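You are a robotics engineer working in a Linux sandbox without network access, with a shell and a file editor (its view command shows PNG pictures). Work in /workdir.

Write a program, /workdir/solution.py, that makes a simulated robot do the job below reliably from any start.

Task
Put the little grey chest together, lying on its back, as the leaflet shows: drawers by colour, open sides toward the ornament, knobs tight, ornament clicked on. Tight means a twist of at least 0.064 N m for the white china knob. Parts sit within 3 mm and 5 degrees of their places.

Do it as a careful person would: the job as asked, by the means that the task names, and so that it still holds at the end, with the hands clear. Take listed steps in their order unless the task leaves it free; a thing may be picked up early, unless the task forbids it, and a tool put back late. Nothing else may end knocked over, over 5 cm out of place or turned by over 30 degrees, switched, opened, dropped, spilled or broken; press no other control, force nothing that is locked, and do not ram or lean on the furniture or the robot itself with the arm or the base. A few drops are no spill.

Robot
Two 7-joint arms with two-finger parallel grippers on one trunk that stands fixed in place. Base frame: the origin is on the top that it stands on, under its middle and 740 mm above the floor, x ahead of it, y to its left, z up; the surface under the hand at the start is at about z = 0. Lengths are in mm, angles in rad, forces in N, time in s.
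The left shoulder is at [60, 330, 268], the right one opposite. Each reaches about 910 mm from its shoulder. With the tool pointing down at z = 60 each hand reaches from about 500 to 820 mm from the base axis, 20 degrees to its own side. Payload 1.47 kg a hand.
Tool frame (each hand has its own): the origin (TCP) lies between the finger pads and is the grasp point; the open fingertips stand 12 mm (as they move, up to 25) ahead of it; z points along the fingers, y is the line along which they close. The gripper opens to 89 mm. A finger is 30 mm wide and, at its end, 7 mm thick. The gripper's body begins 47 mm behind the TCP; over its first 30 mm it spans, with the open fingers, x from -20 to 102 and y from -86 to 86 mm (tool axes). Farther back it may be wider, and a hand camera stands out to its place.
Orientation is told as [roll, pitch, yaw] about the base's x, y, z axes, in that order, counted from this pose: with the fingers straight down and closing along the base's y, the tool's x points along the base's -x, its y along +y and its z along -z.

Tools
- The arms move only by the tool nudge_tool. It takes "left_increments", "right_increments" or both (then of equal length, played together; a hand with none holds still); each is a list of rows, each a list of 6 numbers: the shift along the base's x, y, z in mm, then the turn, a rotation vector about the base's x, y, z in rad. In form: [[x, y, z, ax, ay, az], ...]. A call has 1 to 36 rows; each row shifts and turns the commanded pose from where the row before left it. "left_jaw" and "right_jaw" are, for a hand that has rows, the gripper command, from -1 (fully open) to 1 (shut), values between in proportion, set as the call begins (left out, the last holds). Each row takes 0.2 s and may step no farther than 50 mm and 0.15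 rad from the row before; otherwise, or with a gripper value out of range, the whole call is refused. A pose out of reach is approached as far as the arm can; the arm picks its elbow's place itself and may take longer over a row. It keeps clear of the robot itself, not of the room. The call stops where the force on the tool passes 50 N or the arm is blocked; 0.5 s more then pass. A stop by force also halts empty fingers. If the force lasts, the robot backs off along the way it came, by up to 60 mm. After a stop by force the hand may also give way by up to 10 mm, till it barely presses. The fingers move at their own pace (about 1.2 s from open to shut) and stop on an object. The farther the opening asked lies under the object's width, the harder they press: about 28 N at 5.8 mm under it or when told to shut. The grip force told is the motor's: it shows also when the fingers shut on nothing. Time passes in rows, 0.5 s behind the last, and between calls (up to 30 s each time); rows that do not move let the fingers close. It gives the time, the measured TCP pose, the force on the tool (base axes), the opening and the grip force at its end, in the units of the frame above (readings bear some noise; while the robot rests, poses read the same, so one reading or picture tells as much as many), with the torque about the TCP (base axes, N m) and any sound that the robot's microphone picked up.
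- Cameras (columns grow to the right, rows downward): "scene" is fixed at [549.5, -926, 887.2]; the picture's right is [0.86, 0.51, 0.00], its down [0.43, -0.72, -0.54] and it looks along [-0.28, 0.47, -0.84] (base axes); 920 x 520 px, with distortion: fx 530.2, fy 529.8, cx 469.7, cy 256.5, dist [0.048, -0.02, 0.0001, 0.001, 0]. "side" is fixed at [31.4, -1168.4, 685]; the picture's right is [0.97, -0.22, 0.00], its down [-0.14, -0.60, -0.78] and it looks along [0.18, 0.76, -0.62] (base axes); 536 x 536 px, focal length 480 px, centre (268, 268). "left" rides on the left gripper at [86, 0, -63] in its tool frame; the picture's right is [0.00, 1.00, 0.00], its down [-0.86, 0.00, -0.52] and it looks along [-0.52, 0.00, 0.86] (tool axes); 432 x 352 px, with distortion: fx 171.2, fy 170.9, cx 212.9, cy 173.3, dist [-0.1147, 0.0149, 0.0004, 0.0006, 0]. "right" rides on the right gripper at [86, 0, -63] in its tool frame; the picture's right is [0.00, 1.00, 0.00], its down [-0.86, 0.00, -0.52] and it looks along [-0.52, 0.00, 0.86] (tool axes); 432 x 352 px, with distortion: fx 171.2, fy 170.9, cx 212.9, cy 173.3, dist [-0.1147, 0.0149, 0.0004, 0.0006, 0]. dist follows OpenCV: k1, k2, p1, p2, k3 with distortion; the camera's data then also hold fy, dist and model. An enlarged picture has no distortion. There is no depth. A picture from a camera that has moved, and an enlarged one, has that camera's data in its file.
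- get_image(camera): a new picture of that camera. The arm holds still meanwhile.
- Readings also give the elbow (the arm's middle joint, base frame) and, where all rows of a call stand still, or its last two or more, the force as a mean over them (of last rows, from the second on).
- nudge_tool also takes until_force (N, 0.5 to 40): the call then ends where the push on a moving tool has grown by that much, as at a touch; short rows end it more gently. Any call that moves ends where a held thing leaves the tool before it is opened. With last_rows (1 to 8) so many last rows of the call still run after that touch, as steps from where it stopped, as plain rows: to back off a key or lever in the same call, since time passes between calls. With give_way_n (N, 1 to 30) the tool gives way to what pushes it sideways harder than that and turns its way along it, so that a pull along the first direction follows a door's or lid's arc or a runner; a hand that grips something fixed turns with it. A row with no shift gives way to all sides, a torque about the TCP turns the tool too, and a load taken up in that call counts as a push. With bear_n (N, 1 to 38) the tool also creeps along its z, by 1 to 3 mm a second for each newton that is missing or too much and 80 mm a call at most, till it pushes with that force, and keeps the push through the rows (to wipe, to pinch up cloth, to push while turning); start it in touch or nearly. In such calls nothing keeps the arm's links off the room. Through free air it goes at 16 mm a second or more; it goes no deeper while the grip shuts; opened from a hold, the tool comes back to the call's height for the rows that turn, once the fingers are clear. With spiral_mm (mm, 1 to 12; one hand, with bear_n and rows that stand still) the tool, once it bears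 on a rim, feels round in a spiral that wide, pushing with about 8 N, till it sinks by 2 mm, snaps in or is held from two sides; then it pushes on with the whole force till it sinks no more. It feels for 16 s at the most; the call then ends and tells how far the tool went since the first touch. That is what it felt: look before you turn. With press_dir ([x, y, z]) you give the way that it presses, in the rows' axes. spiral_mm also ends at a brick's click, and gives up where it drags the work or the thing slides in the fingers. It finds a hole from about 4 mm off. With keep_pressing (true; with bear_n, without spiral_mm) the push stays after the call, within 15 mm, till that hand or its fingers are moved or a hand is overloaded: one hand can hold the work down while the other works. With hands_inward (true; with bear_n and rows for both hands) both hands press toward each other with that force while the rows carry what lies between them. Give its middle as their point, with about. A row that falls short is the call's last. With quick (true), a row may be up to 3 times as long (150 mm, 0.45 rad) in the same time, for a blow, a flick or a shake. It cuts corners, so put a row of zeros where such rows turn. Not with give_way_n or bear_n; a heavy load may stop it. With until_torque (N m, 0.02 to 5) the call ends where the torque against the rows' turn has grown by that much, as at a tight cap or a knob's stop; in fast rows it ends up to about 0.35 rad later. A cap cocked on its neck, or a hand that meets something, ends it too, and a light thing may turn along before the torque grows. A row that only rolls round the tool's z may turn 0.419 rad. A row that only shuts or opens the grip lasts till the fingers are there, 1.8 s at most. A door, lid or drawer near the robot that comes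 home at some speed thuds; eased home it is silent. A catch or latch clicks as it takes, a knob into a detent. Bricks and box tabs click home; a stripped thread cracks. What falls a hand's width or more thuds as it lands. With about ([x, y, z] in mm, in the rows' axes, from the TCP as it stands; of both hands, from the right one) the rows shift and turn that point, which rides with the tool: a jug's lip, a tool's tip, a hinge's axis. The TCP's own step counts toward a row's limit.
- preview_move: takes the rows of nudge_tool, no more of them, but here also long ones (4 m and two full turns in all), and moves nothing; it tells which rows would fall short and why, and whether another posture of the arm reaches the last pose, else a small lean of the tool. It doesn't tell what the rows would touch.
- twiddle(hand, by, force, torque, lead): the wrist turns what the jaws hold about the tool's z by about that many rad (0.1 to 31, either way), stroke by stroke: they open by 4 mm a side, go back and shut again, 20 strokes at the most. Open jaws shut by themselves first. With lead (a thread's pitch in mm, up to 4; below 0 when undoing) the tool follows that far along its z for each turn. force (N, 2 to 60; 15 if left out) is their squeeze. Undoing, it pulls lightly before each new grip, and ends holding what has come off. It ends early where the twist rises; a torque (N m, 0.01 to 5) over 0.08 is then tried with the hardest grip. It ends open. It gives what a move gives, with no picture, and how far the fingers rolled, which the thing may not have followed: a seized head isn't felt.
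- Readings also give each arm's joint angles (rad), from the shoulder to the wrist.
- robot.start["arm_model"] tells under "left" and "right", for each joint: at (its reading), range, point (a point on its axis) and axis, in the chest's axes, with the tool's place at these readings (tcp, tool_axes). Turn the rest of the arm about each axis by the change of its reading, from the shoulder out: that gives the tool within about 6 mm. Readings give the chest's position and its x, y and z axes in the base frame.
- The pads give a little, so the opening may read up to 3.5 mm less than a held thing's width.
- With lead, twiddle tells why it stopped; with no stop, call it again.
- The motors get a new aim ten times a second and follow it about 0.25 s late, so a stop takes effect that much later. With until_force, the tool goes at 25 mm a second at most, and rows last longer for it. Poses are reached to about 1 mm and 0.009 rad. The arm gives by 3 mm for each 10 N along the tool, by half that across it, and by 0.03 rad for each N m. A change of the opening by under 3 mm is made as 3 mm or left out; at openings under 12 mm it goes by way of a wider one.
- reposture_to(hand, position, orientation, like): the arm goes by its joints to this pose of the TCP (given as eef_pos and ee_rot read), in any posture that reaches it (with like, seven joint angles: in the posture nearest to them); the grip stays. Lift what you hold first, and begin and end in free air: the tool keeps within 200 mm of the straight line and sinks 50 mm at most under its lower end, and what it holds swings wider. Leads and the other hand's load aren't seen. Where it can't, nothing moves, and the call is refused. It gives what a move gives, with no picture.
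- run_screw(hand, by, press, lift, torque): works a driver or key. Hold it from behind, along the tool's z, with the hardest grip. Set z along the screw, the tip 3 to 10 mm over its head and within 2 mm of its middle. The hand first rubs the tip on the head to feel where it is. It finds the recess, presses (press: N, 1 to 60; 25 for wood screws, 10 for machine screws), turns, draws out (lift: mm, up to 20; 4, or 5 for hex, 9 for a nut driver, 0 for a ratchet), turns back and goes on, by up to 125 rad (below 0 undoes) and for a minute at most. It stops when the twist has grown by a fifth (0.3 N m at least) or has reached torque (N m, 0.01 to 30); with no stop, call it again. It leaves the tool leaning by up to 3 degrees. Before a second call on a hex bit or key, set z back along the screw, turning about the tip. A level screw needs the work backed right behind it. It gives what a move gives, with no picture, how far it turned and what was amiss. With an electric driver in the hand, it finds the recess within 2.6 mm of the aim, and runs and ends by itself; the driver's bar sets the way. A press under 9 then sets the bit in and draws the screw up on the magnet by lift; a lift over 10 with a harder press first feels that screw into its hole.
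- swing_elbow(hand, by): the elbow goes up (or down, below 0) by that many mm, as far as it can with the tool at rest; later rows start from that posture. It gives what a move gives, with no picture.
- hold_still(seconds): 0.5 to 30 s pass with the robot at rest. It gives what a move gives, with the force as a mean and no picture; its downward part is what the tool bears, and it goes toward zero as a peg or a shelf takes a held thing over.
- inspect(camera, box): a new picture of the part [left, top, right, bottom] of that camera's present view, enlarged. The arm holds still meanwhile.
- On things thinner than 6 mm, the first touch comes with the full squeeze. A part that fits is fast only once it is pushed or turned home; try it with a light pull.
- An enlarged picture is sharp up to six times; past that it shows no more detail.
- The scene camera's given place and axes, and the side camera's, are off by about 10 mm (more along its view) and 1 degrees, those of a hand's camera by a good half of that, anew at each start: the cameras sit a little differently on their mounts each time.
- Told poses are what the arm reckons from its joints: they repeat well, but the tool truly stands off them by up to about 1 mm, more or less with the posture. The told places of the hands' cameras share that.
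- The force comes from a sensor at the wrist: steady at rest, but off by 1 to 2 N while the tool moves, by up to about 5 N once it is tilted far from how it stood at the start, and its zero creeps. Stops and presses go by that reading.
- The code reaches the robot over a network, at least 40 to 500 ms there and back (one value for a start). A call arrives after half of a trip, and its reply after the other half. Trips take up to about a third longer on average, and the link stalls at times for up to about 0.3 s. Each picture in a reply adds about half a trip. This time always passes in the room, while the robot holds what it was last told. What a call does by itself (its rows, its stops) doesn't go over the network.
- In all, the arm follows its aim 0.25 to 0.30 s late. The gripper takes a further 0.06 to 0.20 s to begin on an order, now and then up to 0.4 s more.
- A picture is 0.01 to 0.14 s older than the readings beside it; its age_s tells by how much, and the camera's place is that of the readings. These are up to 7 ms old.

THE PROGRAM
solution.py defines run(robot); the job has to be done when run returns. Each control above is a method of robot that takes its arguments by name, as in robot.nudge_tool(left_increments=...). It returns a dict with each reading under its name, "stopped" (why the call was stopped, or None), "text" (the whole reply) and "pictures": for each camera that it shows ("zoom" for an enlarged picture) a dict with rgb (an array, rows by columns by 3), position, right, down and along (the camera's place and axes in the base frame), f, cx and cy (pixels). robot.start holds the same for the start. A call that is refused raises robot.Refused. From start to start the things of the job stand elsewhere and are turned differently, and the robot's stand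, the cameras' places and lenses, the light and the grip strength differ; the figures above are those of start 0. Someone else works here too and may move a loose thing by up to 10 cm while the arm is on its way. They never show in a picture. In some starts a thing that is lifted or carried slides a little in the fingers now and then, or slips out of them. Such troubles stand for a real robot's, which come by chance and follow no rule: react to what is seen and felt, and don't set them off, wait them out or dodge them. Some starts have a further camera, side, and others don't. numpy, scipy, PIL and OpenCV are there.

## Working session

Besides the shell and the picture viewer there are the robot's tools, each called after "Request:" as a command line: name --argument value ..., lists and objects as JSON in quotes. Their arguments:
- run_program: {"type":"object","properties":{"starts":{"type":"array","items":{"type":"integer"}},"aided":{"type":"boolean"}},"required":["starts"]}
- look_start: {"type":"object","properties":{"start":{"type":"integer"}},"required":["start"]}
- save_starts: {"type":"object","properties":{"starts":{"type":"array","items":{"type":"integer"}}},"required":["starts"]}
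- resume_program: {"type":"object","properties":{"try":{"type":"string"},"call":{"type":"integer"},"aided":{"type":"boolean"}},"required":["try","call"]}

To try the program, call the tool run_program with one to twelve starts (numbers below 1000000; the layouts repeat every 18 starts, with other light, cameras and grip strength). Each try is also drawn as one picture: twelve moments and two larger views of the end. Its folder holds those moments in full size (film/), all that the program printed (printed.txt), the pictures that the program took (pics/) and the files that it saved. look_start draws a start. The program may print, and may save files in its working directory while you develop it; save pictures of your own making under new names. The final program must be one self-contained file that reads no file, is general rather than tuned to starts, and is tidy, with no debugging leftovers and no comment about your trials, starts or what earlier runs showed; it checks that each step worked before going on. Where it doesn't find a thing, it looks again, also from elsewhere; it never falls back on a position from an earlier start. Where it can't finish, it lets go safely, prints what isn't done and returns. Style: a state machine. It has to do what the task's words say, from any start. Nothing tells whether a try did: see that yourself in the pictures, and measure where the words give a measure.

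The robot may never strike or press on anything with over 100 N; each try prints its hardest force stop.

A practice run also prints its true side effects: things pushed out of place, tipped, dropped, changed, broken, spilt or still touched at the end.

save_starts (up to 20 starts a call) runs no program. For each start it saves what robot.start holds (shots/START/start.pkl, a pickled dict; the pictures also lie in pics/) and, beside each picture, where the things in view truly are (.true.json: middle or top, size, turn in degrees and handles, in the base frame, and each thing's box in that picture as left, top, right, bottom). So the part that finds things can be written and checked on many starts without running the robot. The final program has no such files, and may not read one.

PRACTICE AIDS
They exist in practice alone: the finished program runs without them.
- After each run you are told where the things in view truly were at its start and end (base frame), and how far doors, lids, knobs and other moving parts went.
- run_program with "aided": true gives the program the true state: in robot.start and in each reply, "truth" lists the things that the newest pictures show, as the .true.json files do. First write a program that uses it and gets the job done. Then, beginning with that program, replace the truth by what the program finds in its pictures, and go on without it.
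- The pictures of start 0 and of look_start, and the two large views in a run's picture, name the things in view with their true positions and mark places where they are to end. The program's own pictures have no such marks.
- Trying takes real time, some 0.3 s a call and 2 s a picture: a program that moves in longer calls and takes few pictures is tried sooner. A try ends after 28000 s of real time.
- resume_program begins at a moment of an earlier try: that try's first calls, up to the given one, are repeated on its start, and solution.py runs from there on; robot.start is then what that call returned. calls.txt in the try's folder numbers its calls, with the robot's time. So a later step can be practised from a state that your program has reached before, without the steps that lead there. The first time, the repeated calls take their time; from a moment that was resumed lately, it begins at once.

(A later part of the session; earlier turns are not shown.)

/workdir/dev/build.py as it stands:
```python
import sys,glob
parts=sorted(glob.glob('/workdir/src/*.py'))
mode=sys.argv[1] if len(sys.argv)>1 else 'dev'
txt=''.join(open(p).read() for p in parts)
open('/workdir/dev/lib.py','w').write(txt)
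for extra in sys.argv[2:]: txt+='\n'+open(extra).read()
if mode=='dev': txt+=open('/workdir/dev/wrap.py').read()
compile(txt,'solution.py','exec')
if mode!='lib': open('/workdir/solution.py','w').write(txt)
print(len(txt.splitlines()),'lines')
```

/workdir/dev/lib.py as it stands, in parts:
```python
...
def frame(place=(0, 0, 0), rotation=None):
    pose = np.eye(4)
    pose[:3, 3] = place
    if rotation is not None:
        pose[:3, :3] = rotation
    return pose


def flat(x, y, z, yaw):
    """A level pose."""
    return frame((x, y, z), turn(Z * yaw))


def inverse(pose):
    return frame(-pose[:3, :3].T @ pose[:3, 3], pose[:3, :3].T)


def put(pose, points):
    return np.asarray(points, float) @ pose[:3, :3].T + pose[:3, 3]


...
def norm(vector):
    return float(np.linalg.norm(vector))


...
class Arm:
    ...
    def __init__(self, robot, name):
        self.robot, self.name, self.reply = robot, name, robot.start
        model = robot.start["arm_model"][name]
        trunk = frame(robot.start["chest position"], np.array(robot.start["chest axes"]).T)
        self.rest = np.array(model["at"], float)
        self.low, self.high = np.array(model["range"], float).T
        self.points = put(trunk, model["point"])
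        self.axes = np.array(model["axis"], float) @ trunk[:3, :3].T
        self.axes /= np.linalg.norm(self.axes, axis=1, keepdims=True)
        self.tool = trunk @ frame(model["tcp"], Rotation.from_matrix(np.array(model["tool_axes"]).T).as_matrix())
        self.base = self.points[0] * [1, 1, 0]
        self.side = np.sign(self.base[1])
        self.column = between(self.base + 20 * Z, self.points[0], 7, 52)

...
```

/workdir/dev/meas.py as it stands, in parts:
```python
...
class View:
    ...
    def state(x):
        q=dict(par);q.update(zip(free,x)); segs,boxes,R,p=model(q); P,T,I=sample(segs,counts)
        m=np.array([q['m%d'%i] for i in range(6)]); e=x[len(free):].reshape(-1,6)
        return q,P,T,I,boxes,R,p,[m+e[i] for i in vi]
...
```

View /workdir/v/a.png

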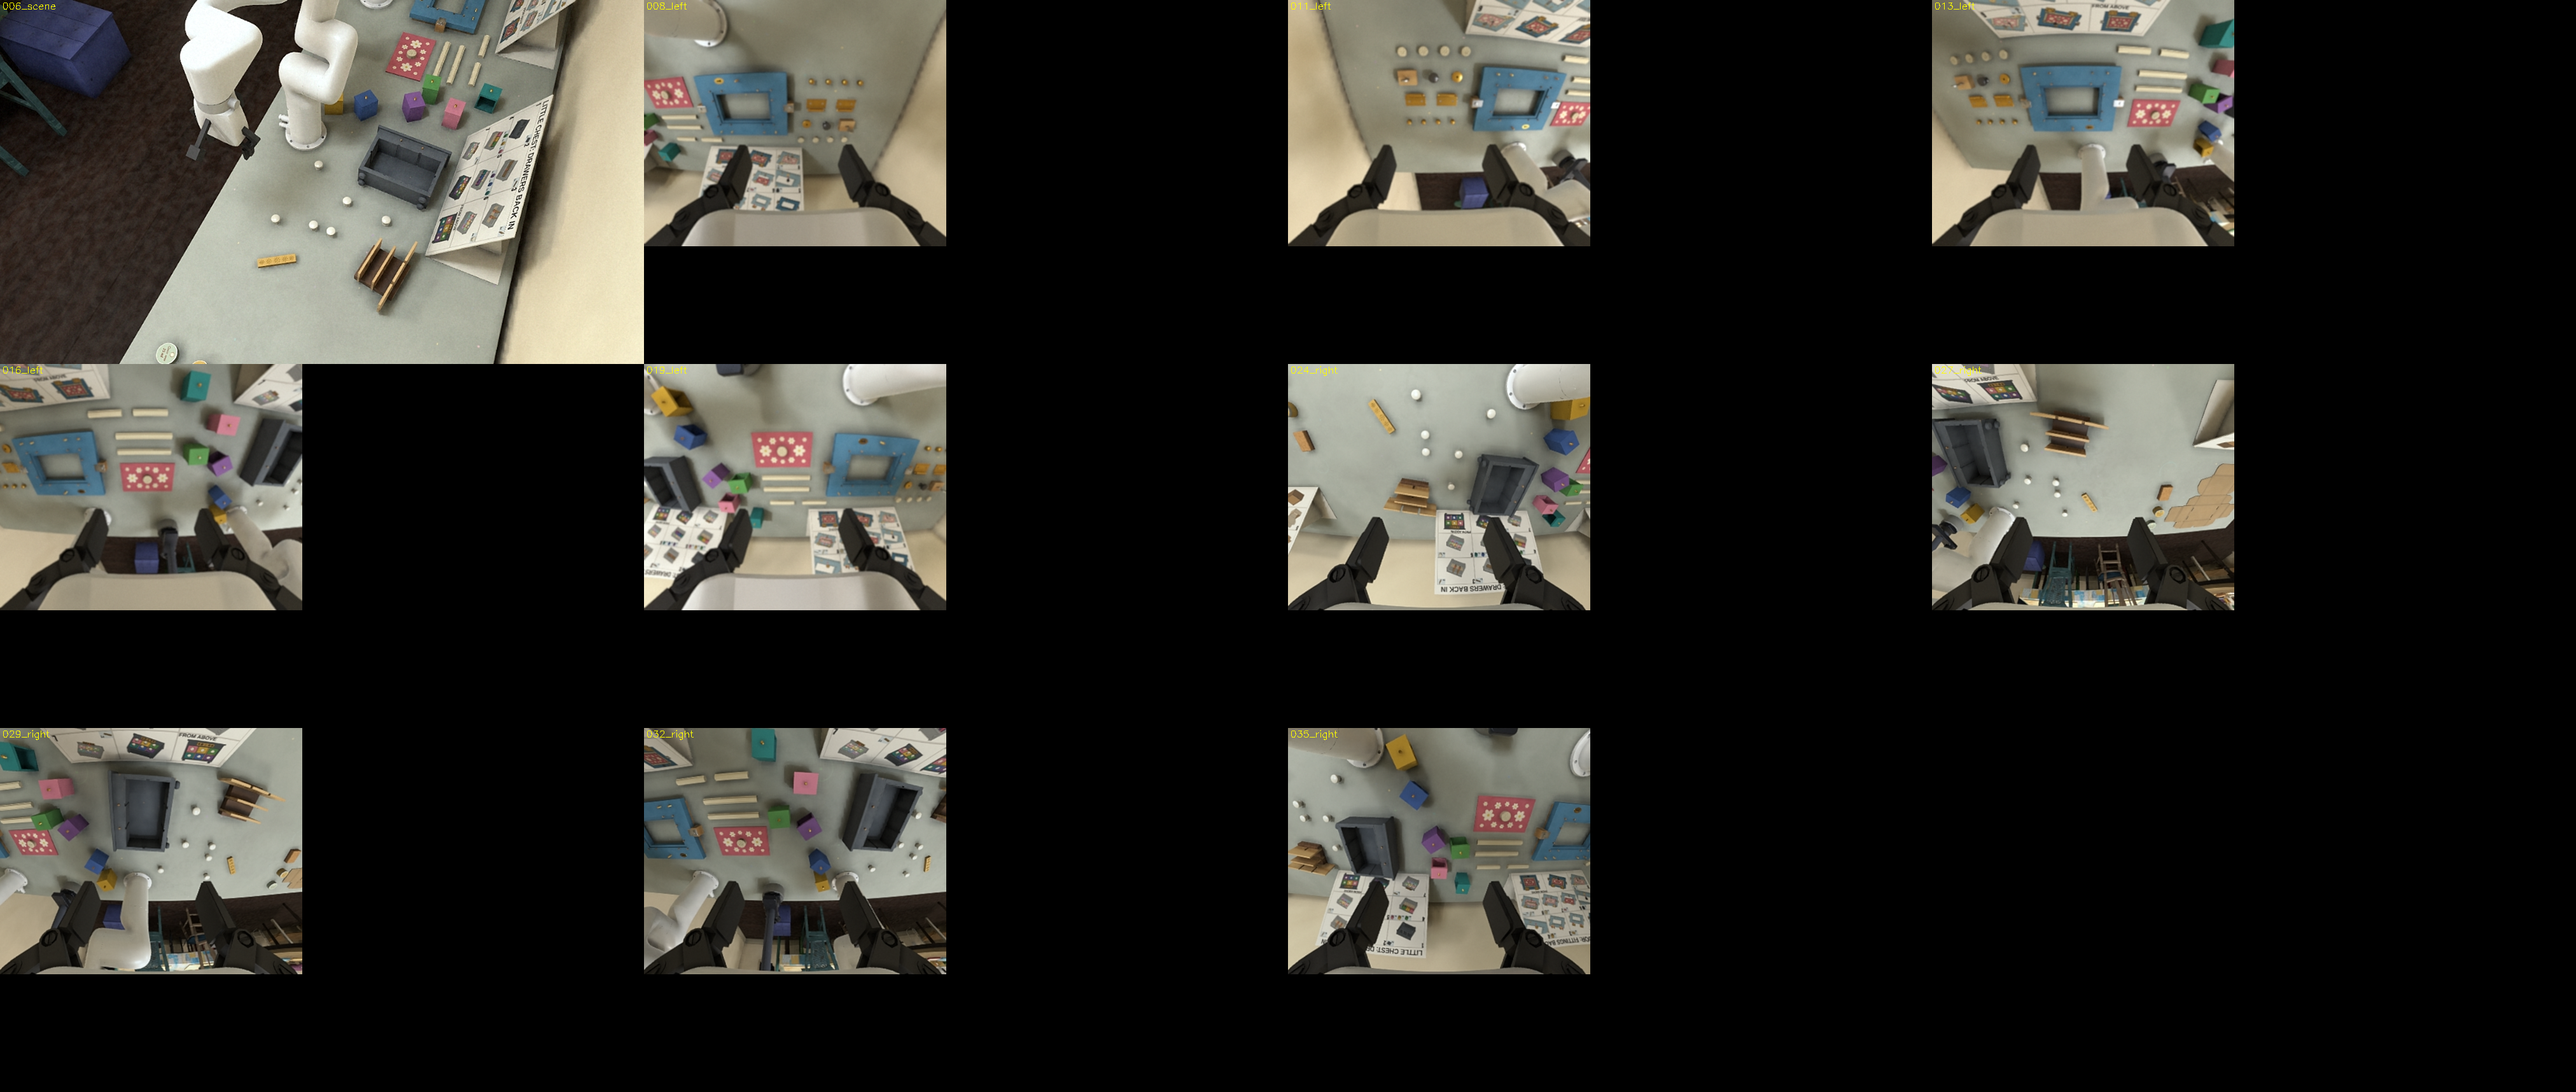

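```bash
cd /workdir; cat > src/30_view.py <<'E'


# ---------------------------------------------------------------- pictures

class View:
    """One picture with its camera; `mount` corrects the camera's told pose."""

    def __init__(self, picture, mount=np.eye(4), tool=None, width=None):
        axes = Rotation.from_matrix(np.array([picture["right"], picture["down"], picture["along"]]).T)
        self.told = frame(picture["position"], axes.as_matrix())
        self.mount, self.tool, self.width = mount, tool, width
        self.focal = np.array([picture["f"], picture.get("fy", picture["f"])], float)
        self.centre = np.array([picture["cx"], picture["cy"]], float)
        self.lens = np.array(picture["dist"] if picture.get("dist") is not None else np.zeros(5), float)
        self.image = cv2.GaussianBlur(np.asarray(picture["rgb"], np.float32), (0, 0), 0.7)
        self.size = np.array(self.image.shape[1::-1])

    @property
    def pose(self):
        return self.told @ self.mount

    def pixels(self, points, pose=None):
        """Where points fall in the picture; those behind the camera fall far outside."""
        local = put(inverse(self.pose if pose is None else pose), points)
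        flat_xy = local[..., :2] / np.maximum(local[..., 2:], 1e-3)
        squared = np.minimum((flat_xy ** 2).sum(axis=-1, keepdims=True), 5)
        k1, k2, p1, p2, _ = self.lens
        a, b = np.clip(flat_xy[..., :1], -3, 3), np.clip(flat_xy[..., 1:], -3, 3)
        skew = np.concatenate([2 * p1 * a * b + p2 * (squared + 2 * a * a),
                               p1 * (squared + 2 * b * b) + 2 * p2 * a * b], axis=-1)
        bent = flat_xy * (1 + k1 * squared + k2 * squared ** 2) + skew
        return np.clip(bent * self.focal + self.centre, -9e3, 9e3)

    def inside(self, pixels, border=2):
        return ((pixels >= border) & (pixels <= self.size - 1 - border)).all(axis=-1)

    def sample(self, pixels, image=None, method=cv2.INTER_LINEAR):
        pixels = np.asarray(pixels, np.float32)
        return cv2.remap(self.image if image is None else image, pixels, None, method,
                         borderMode=cv2.BORDER_REPLICATE)
E
cat > dev/load.py <<'E'
import sys,json,glob,re,os; sys.path.insert(0,'/workdir/dev')
import numpy as np, cv2
from scipy.spatial.transform import Rotation
def load(run, only=None):
    """list of dict(n,cam,kind,pic,state,truth,kw) for each picture of a logged run"""
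    files=sorted([f for f in glob.glob(run+'/pics/*.png') if not os.path.basename(f).startswith('000_')],key=lambda f:int(os.path.basename(f).split('_')[0]))
    out=[];state=None;i=0
    for l in open(run+'/log.jsonl'):
        d=json.loads(l);r=d['reply']
        if d['name']=='start': start=r; state=r; continue
        if 'left_eef_pos' in r: state=r
        for c,p in (r.get('pictures') or {}).items():
            if i>=len(files): break
            f=files[i];i+=1
            e=dict(n=d['n'],cam=d['kw']['camera'],kind=c,state=state,truth=r.get('truth'),kw=d['kw'],file=f,start=start,pic=dict(p))
            if only is None or only(e): e['pic']['rgb']=cv2.imread(f)[...,::-1].copy(); out.append(e)
    return out
def toolpose(state,h):
    T=np.eye(4);T[:3,:3]=Rotation.from_euler('xyz',state[h+'_ee_rot']).as_matrix()*[-1,1,-1];T[:3,3]=state[h+'_eef_pos'];return T
SURVEYS=sorted(glob.glob('/workdir/runs/01[45]_start*'),key=lambda s:int(s.split('start')[1]))
def alltruth(es):
    T={}
    for e in es:
        for t in e['truth'] or []: T[(t['name'],round(t['centre'][0]/9),round(t['centre'][1]/9))]=t
    return list(T.values())
E
python dev/build.py lib; cat > dev/col.py <<'E'
from load import *
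from lib import *
import collections
S=collections.defaultdict(list)
for run in SURVEYS:
    es=[e for e in load(run) if e['cam']!='scene']; TT=alltruth(es); line=[]
    for e in es:
        v=View(e['pic']); c=v.pose[:3,3]
        g=np.stack(np.meshgrid(np.arange(0,480,8.),np.arange(-300,300,8.)+c[1],[0.]),-1)[:,:,0]
        u=v.pixels(g); ok=v.inside(u)&(u[...,1]<200); col=v.sample(u)[ok]; L=np.log(col+3)
        ch=np.c_[L[:,0]-L[:,1],L[:,2]-L[:,1]]; m=np.median(ch,0); k=np.linalg.norm(ch-m,axis=1)<.06
        tab=np.median(col[k],0); line.append('%d(%.2f %.2f)'%(tab[1],np.log(tab[0]/tab[1]),np.log(tab[2]/tab[1])))
        for t in TT:
            P=flat(*t['centre'][:2],0,np.radians(t['yaw'])); n=t['name']
            if np.linalg.norm(c[:2]-t['centre'][:2])>260: continue
            if 'drawer' in n: pts={n.split()[1]:[(x,y,70) for x in(-13,13) for y in (-11,11)]}
            elif 'knob' in n: pts={'knob':[(0,0,20)]}
            elif 'chest' in n: pts={'chest':[(x,70,71) for x in (-70,0,70)]}
            else: pts={'wood':[(x,0,60) for x in (-30,20)]}
            for k,p in pts.items():
                u=v.pixels(put(P,p))
                if v.inside(u,5).all() and (u[:,1]<200).all(): S[k].append(np.log((np.median(v.sample(u[None])[0],0)+3)/(tab+3)))
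    if run[-1] in '85': print(run[-7:],' '.join(line))
im=np.full((700,900,3),255,np.uint8)
C={'pink':(180,130,255),'yellow':(0,200,230),'green':(0,160,0),'teal':(140,140,0),'blue':(200,60,0),'purple':(160,0,130),'chest':(80,80,80),'wood':(60,100,150),'knob':(0,0,255)}
for k,a in S.items():
    a=np.array(a); f=np.c_[a[:,0]-a[:,1],a[:,2]-a[:,1],a.mean(1)]
    print(k,len(a),'med',np.median(f,0).round(2),'p3',np.percentile(f,3,0).round(2),'p97',np.percentile(f,97,0).round(2))
    for x,y,_ in f: cv2.circle(im,(int(500+x*200),int(280-y*200)),2,C[k],-1)
cv2.line(im,(500,0),(500,700),0);cv2.line(im,(0,280),(900,280),0)
cv2.imwrite('/workdir/v/a.png',im)
E
cd dev; python col.py
```

```text
270 lines
start18 126(0.03 -0.17) 135(0.03 -0.16) 144(-0.01 -0.11) 138(-0.01 -0.09) 154(-0.01 -0.10) 171(-0.02 -0.08) 178(-0.02 -0.08) 158(-0.03 -0.07) 112(-0.01 -0.11) 118(-0.01 -0.10)
start25 156(0.02 -0.13) 148(0.02 -0.12) 166(0.00 -0.10) 201(0.01 -0.09) 220(0.01 -0.08) 145(0.02 -0.14) 152(0.02 -0.14) 152(0.02 -0.14) 141(0.01 -0.14) 138(0.01 -0.14)
start28 120(0.01 -0.17) 119(-0.00 -0.14) 133(-0.01 -0.14) 149(-0.02 -0.10) 161(-0.01 -0.11) 169(-0.02 -0.11) 162(-0.01 -0.12) 144(-0.01 -0.11) 138(-0.01 -0.13) 137(-0.02 -0.12)
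start35 139(-0.03 -0.08) 136(-0.03 -0.07) 137(-0.04 -0.04) 163(-0.04 -0.03) 157(-0.04 -0.03) 174(-0.01 -0.07) 175(-0.01 -0.07) 176(-0.02 -0.06) 151(-0.01 -0.07) 159(-0.01 -0.07)
pink 39 med [0.47 0.19 0.16] p3 [ 0.42  0.15 -0.08] p97 [0.53 0.22 0.27]
green 49 med [-0.43 -0.5  -0.31] p3 [-0.46 -0.56 -0.55] p97 [-0.38 -0.42 -0.14]
teal 38 med [-0.82  0.04 -0.34] p3 [-0.88 -0.07 -0.71] p97 [-0.42  0.07 -0.22]
wood 132 med [ 0.23 -0.29 -0.38] p3 [ 0.15 -0.52 -1.12] p97 [ 0.36 -0.12  0.11]
knob 206 med [0.03 0.01 0.3 ] p3 [-0.01 -0.05 -0.03] p97 [0.06 0.06 0.46]
chest 53 med [-0.03  0.12 -0.53] p3 [-0.05  0.05 -0.95] p97 [-0.    0.16 -0.3 ]
purple 45 med [ 0.37  0.53 -0.2 ] p3 [ 0.34  0.45 -0.49] p97 [ 0.4   0.57 -0.01]
yellow 23 med [ 0.2  -0.83 -0.02] p3 [ 0.08 -0.96 -0.22] p97 [ 0.26 -0.67  0.06]
blue 28 med [-0.32  0.53 -0.25] p3 [-0.35  0.47 -0.56] p97 [-0.28  0.57 -0.06]
```

View /workdir/v/a.png

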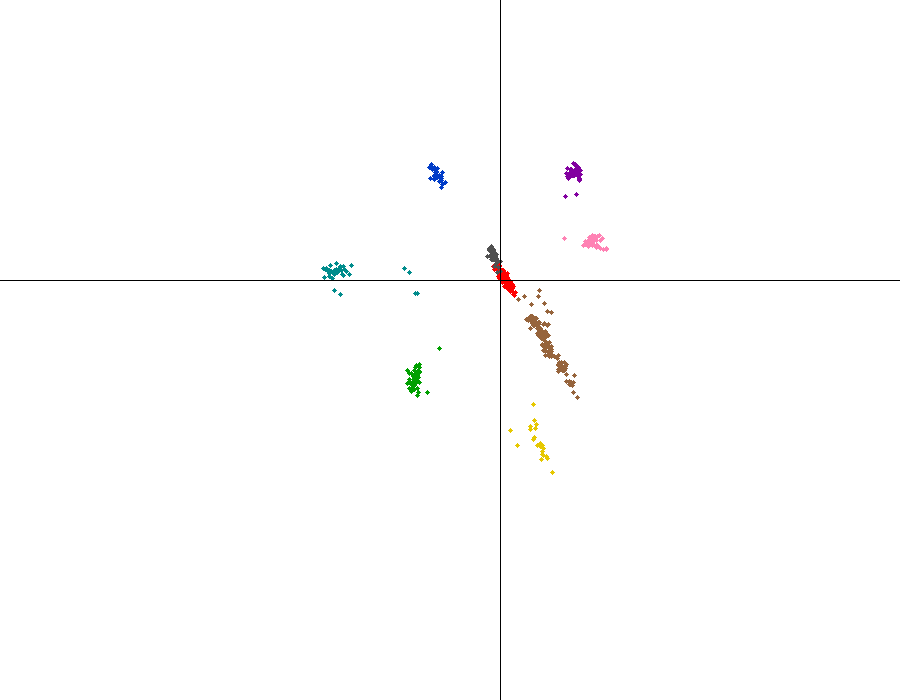

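```bash
cd /workdir; python - <<'E'
import pickle,cv2,numpy as np
for r in ('005','006','007','008','011'):
    L=pickle.load(open(f'runs/{r}_start6/log.pkl','rb'))
    print(r,[(i,e['tag']) for i,e in enumerate(L)])
E
```

```text
005 [(0, ''), (1, ''), (2, ''), (3, ''), (4, ''), (5, ''), (6, ''), (7, ''), (8, ''), (9, ''), (10, ''), (11, '')]
006 [(0, 'chest'), (1, 'chest'), (2, 'chest'), (3, 'chest'), (4, 'chest'), (5, 'chest'), (6, 'chest'), (7, 'chest'), (8, 'chest'), (9, 'chest'), (10, 'chest'), (11, 'chest'), (12, 'chest'), (13, 'chest'), (14, 'chest'), (15, 'chest'), (16, 'chest'), (17, 'chest'), (18, 'chest'), (19, 'chest'), (20, 'chest'), (21, 'chest'), (22, 'rack'), (23, 'rack'), (24, 'rack'), (25, 'rack'), (26, 'rack'), (27, 'rack'), (28, 'rack'), (29, 'rack'), (30, 'rack'), (31, 'rack'), (32, 'rack'), (33, 'rack'), (34, 'knob'), (35, 'knob'), (36, 'knob'), (37, 'knob'), (38, 'knob'), (39, 'knob'), (40, 'orn'), (41, 'orn'), (42, 'orn'), (43, 'orn'), (44, 'drawer'), (45, 'drawer'), (46, 'drawer'), (47, 'drawer'), (48, 'drawer'), (49, 'drawer')]
007 [(0, 'pre'), (1, 'grip'), (2, 'grip'), (3, 'grip'), (4, 'lift'), (5, 'above'), (6, 'above'), (7, 'above'), (8, 'in'), (9, 'done'), (10, 'pre'), (11, 'grip'), (12, 'grip'), (13, 'grip'), (14, 'lift'), (15, 'above'), (16, 'above'), (17, 'above'), (18, 'in'), (19, 'done')]
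008 [(0, 'dgrip'), (1, 'dgrip'), (2, 'dabove'), (3, 'dabove'), (4, 'above'), (5, 'in'), (6, 'ddone'), (7, 'kgrip'), (8, 'klift'), (9, 'klift'), (10, 'kabove'), (11, 'kabove'), (12, 'kon'), (13, 'kon')]
011 [(0, 'kabove'), (1, 'kon'), (2, 'kon'), (3, 'ogrip'), (4, 'o'), (5, 'oabove'), (6, 'oon'), (7, 'oon'), (8, 'oon'), (9, 'end')]
```

```bash
cd /workdir; cat > dev/tile.py <<'E'
import cv2,numpy as np
def tile(ims,cols,out,size=(432,352),labels=None):
    T=[]
    for i,im in enumerate(ims):
        im=cv2.resize(np.ascontiguousarray(im[...,::-1]).astype(np.uint8),size,interpolation=cv2.INTER_AREA if im.shape[1]>size[0] else cv2.INTER_CUBIC)
        cv2.putText(im,str(labels[i] if labels else i),(3,14),0,.5,(0,255,255),1); T.append(im)
    while len(T)%cols: T.append(np.zeros_like(T[0]))
    cv2.imwrite(out,np.vstack([np.hstack(T[i:i+cols]) for i in range(0,len(T),cols)]))
E
cd dev; python - <<'E'
import pickle
from tile import *
L={r:pickle.load(open(f'../runs/{r}_start6/log.pkl','rb')) for r in ('006','007','008','011')}
sel=[('006',3),('006',23),('006',35),('006',38),('006',41),('006',47),('007',5),('007',6),('007',15),('008',2),('008',3),('008',7),('008',10),('008',11),('011',5),('011',3)]
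tile([L[r][i]['pic']['rgb'] for r,i in sel],4,'../v/a.png',labels=sel)
E
```

```text
(no output)
```

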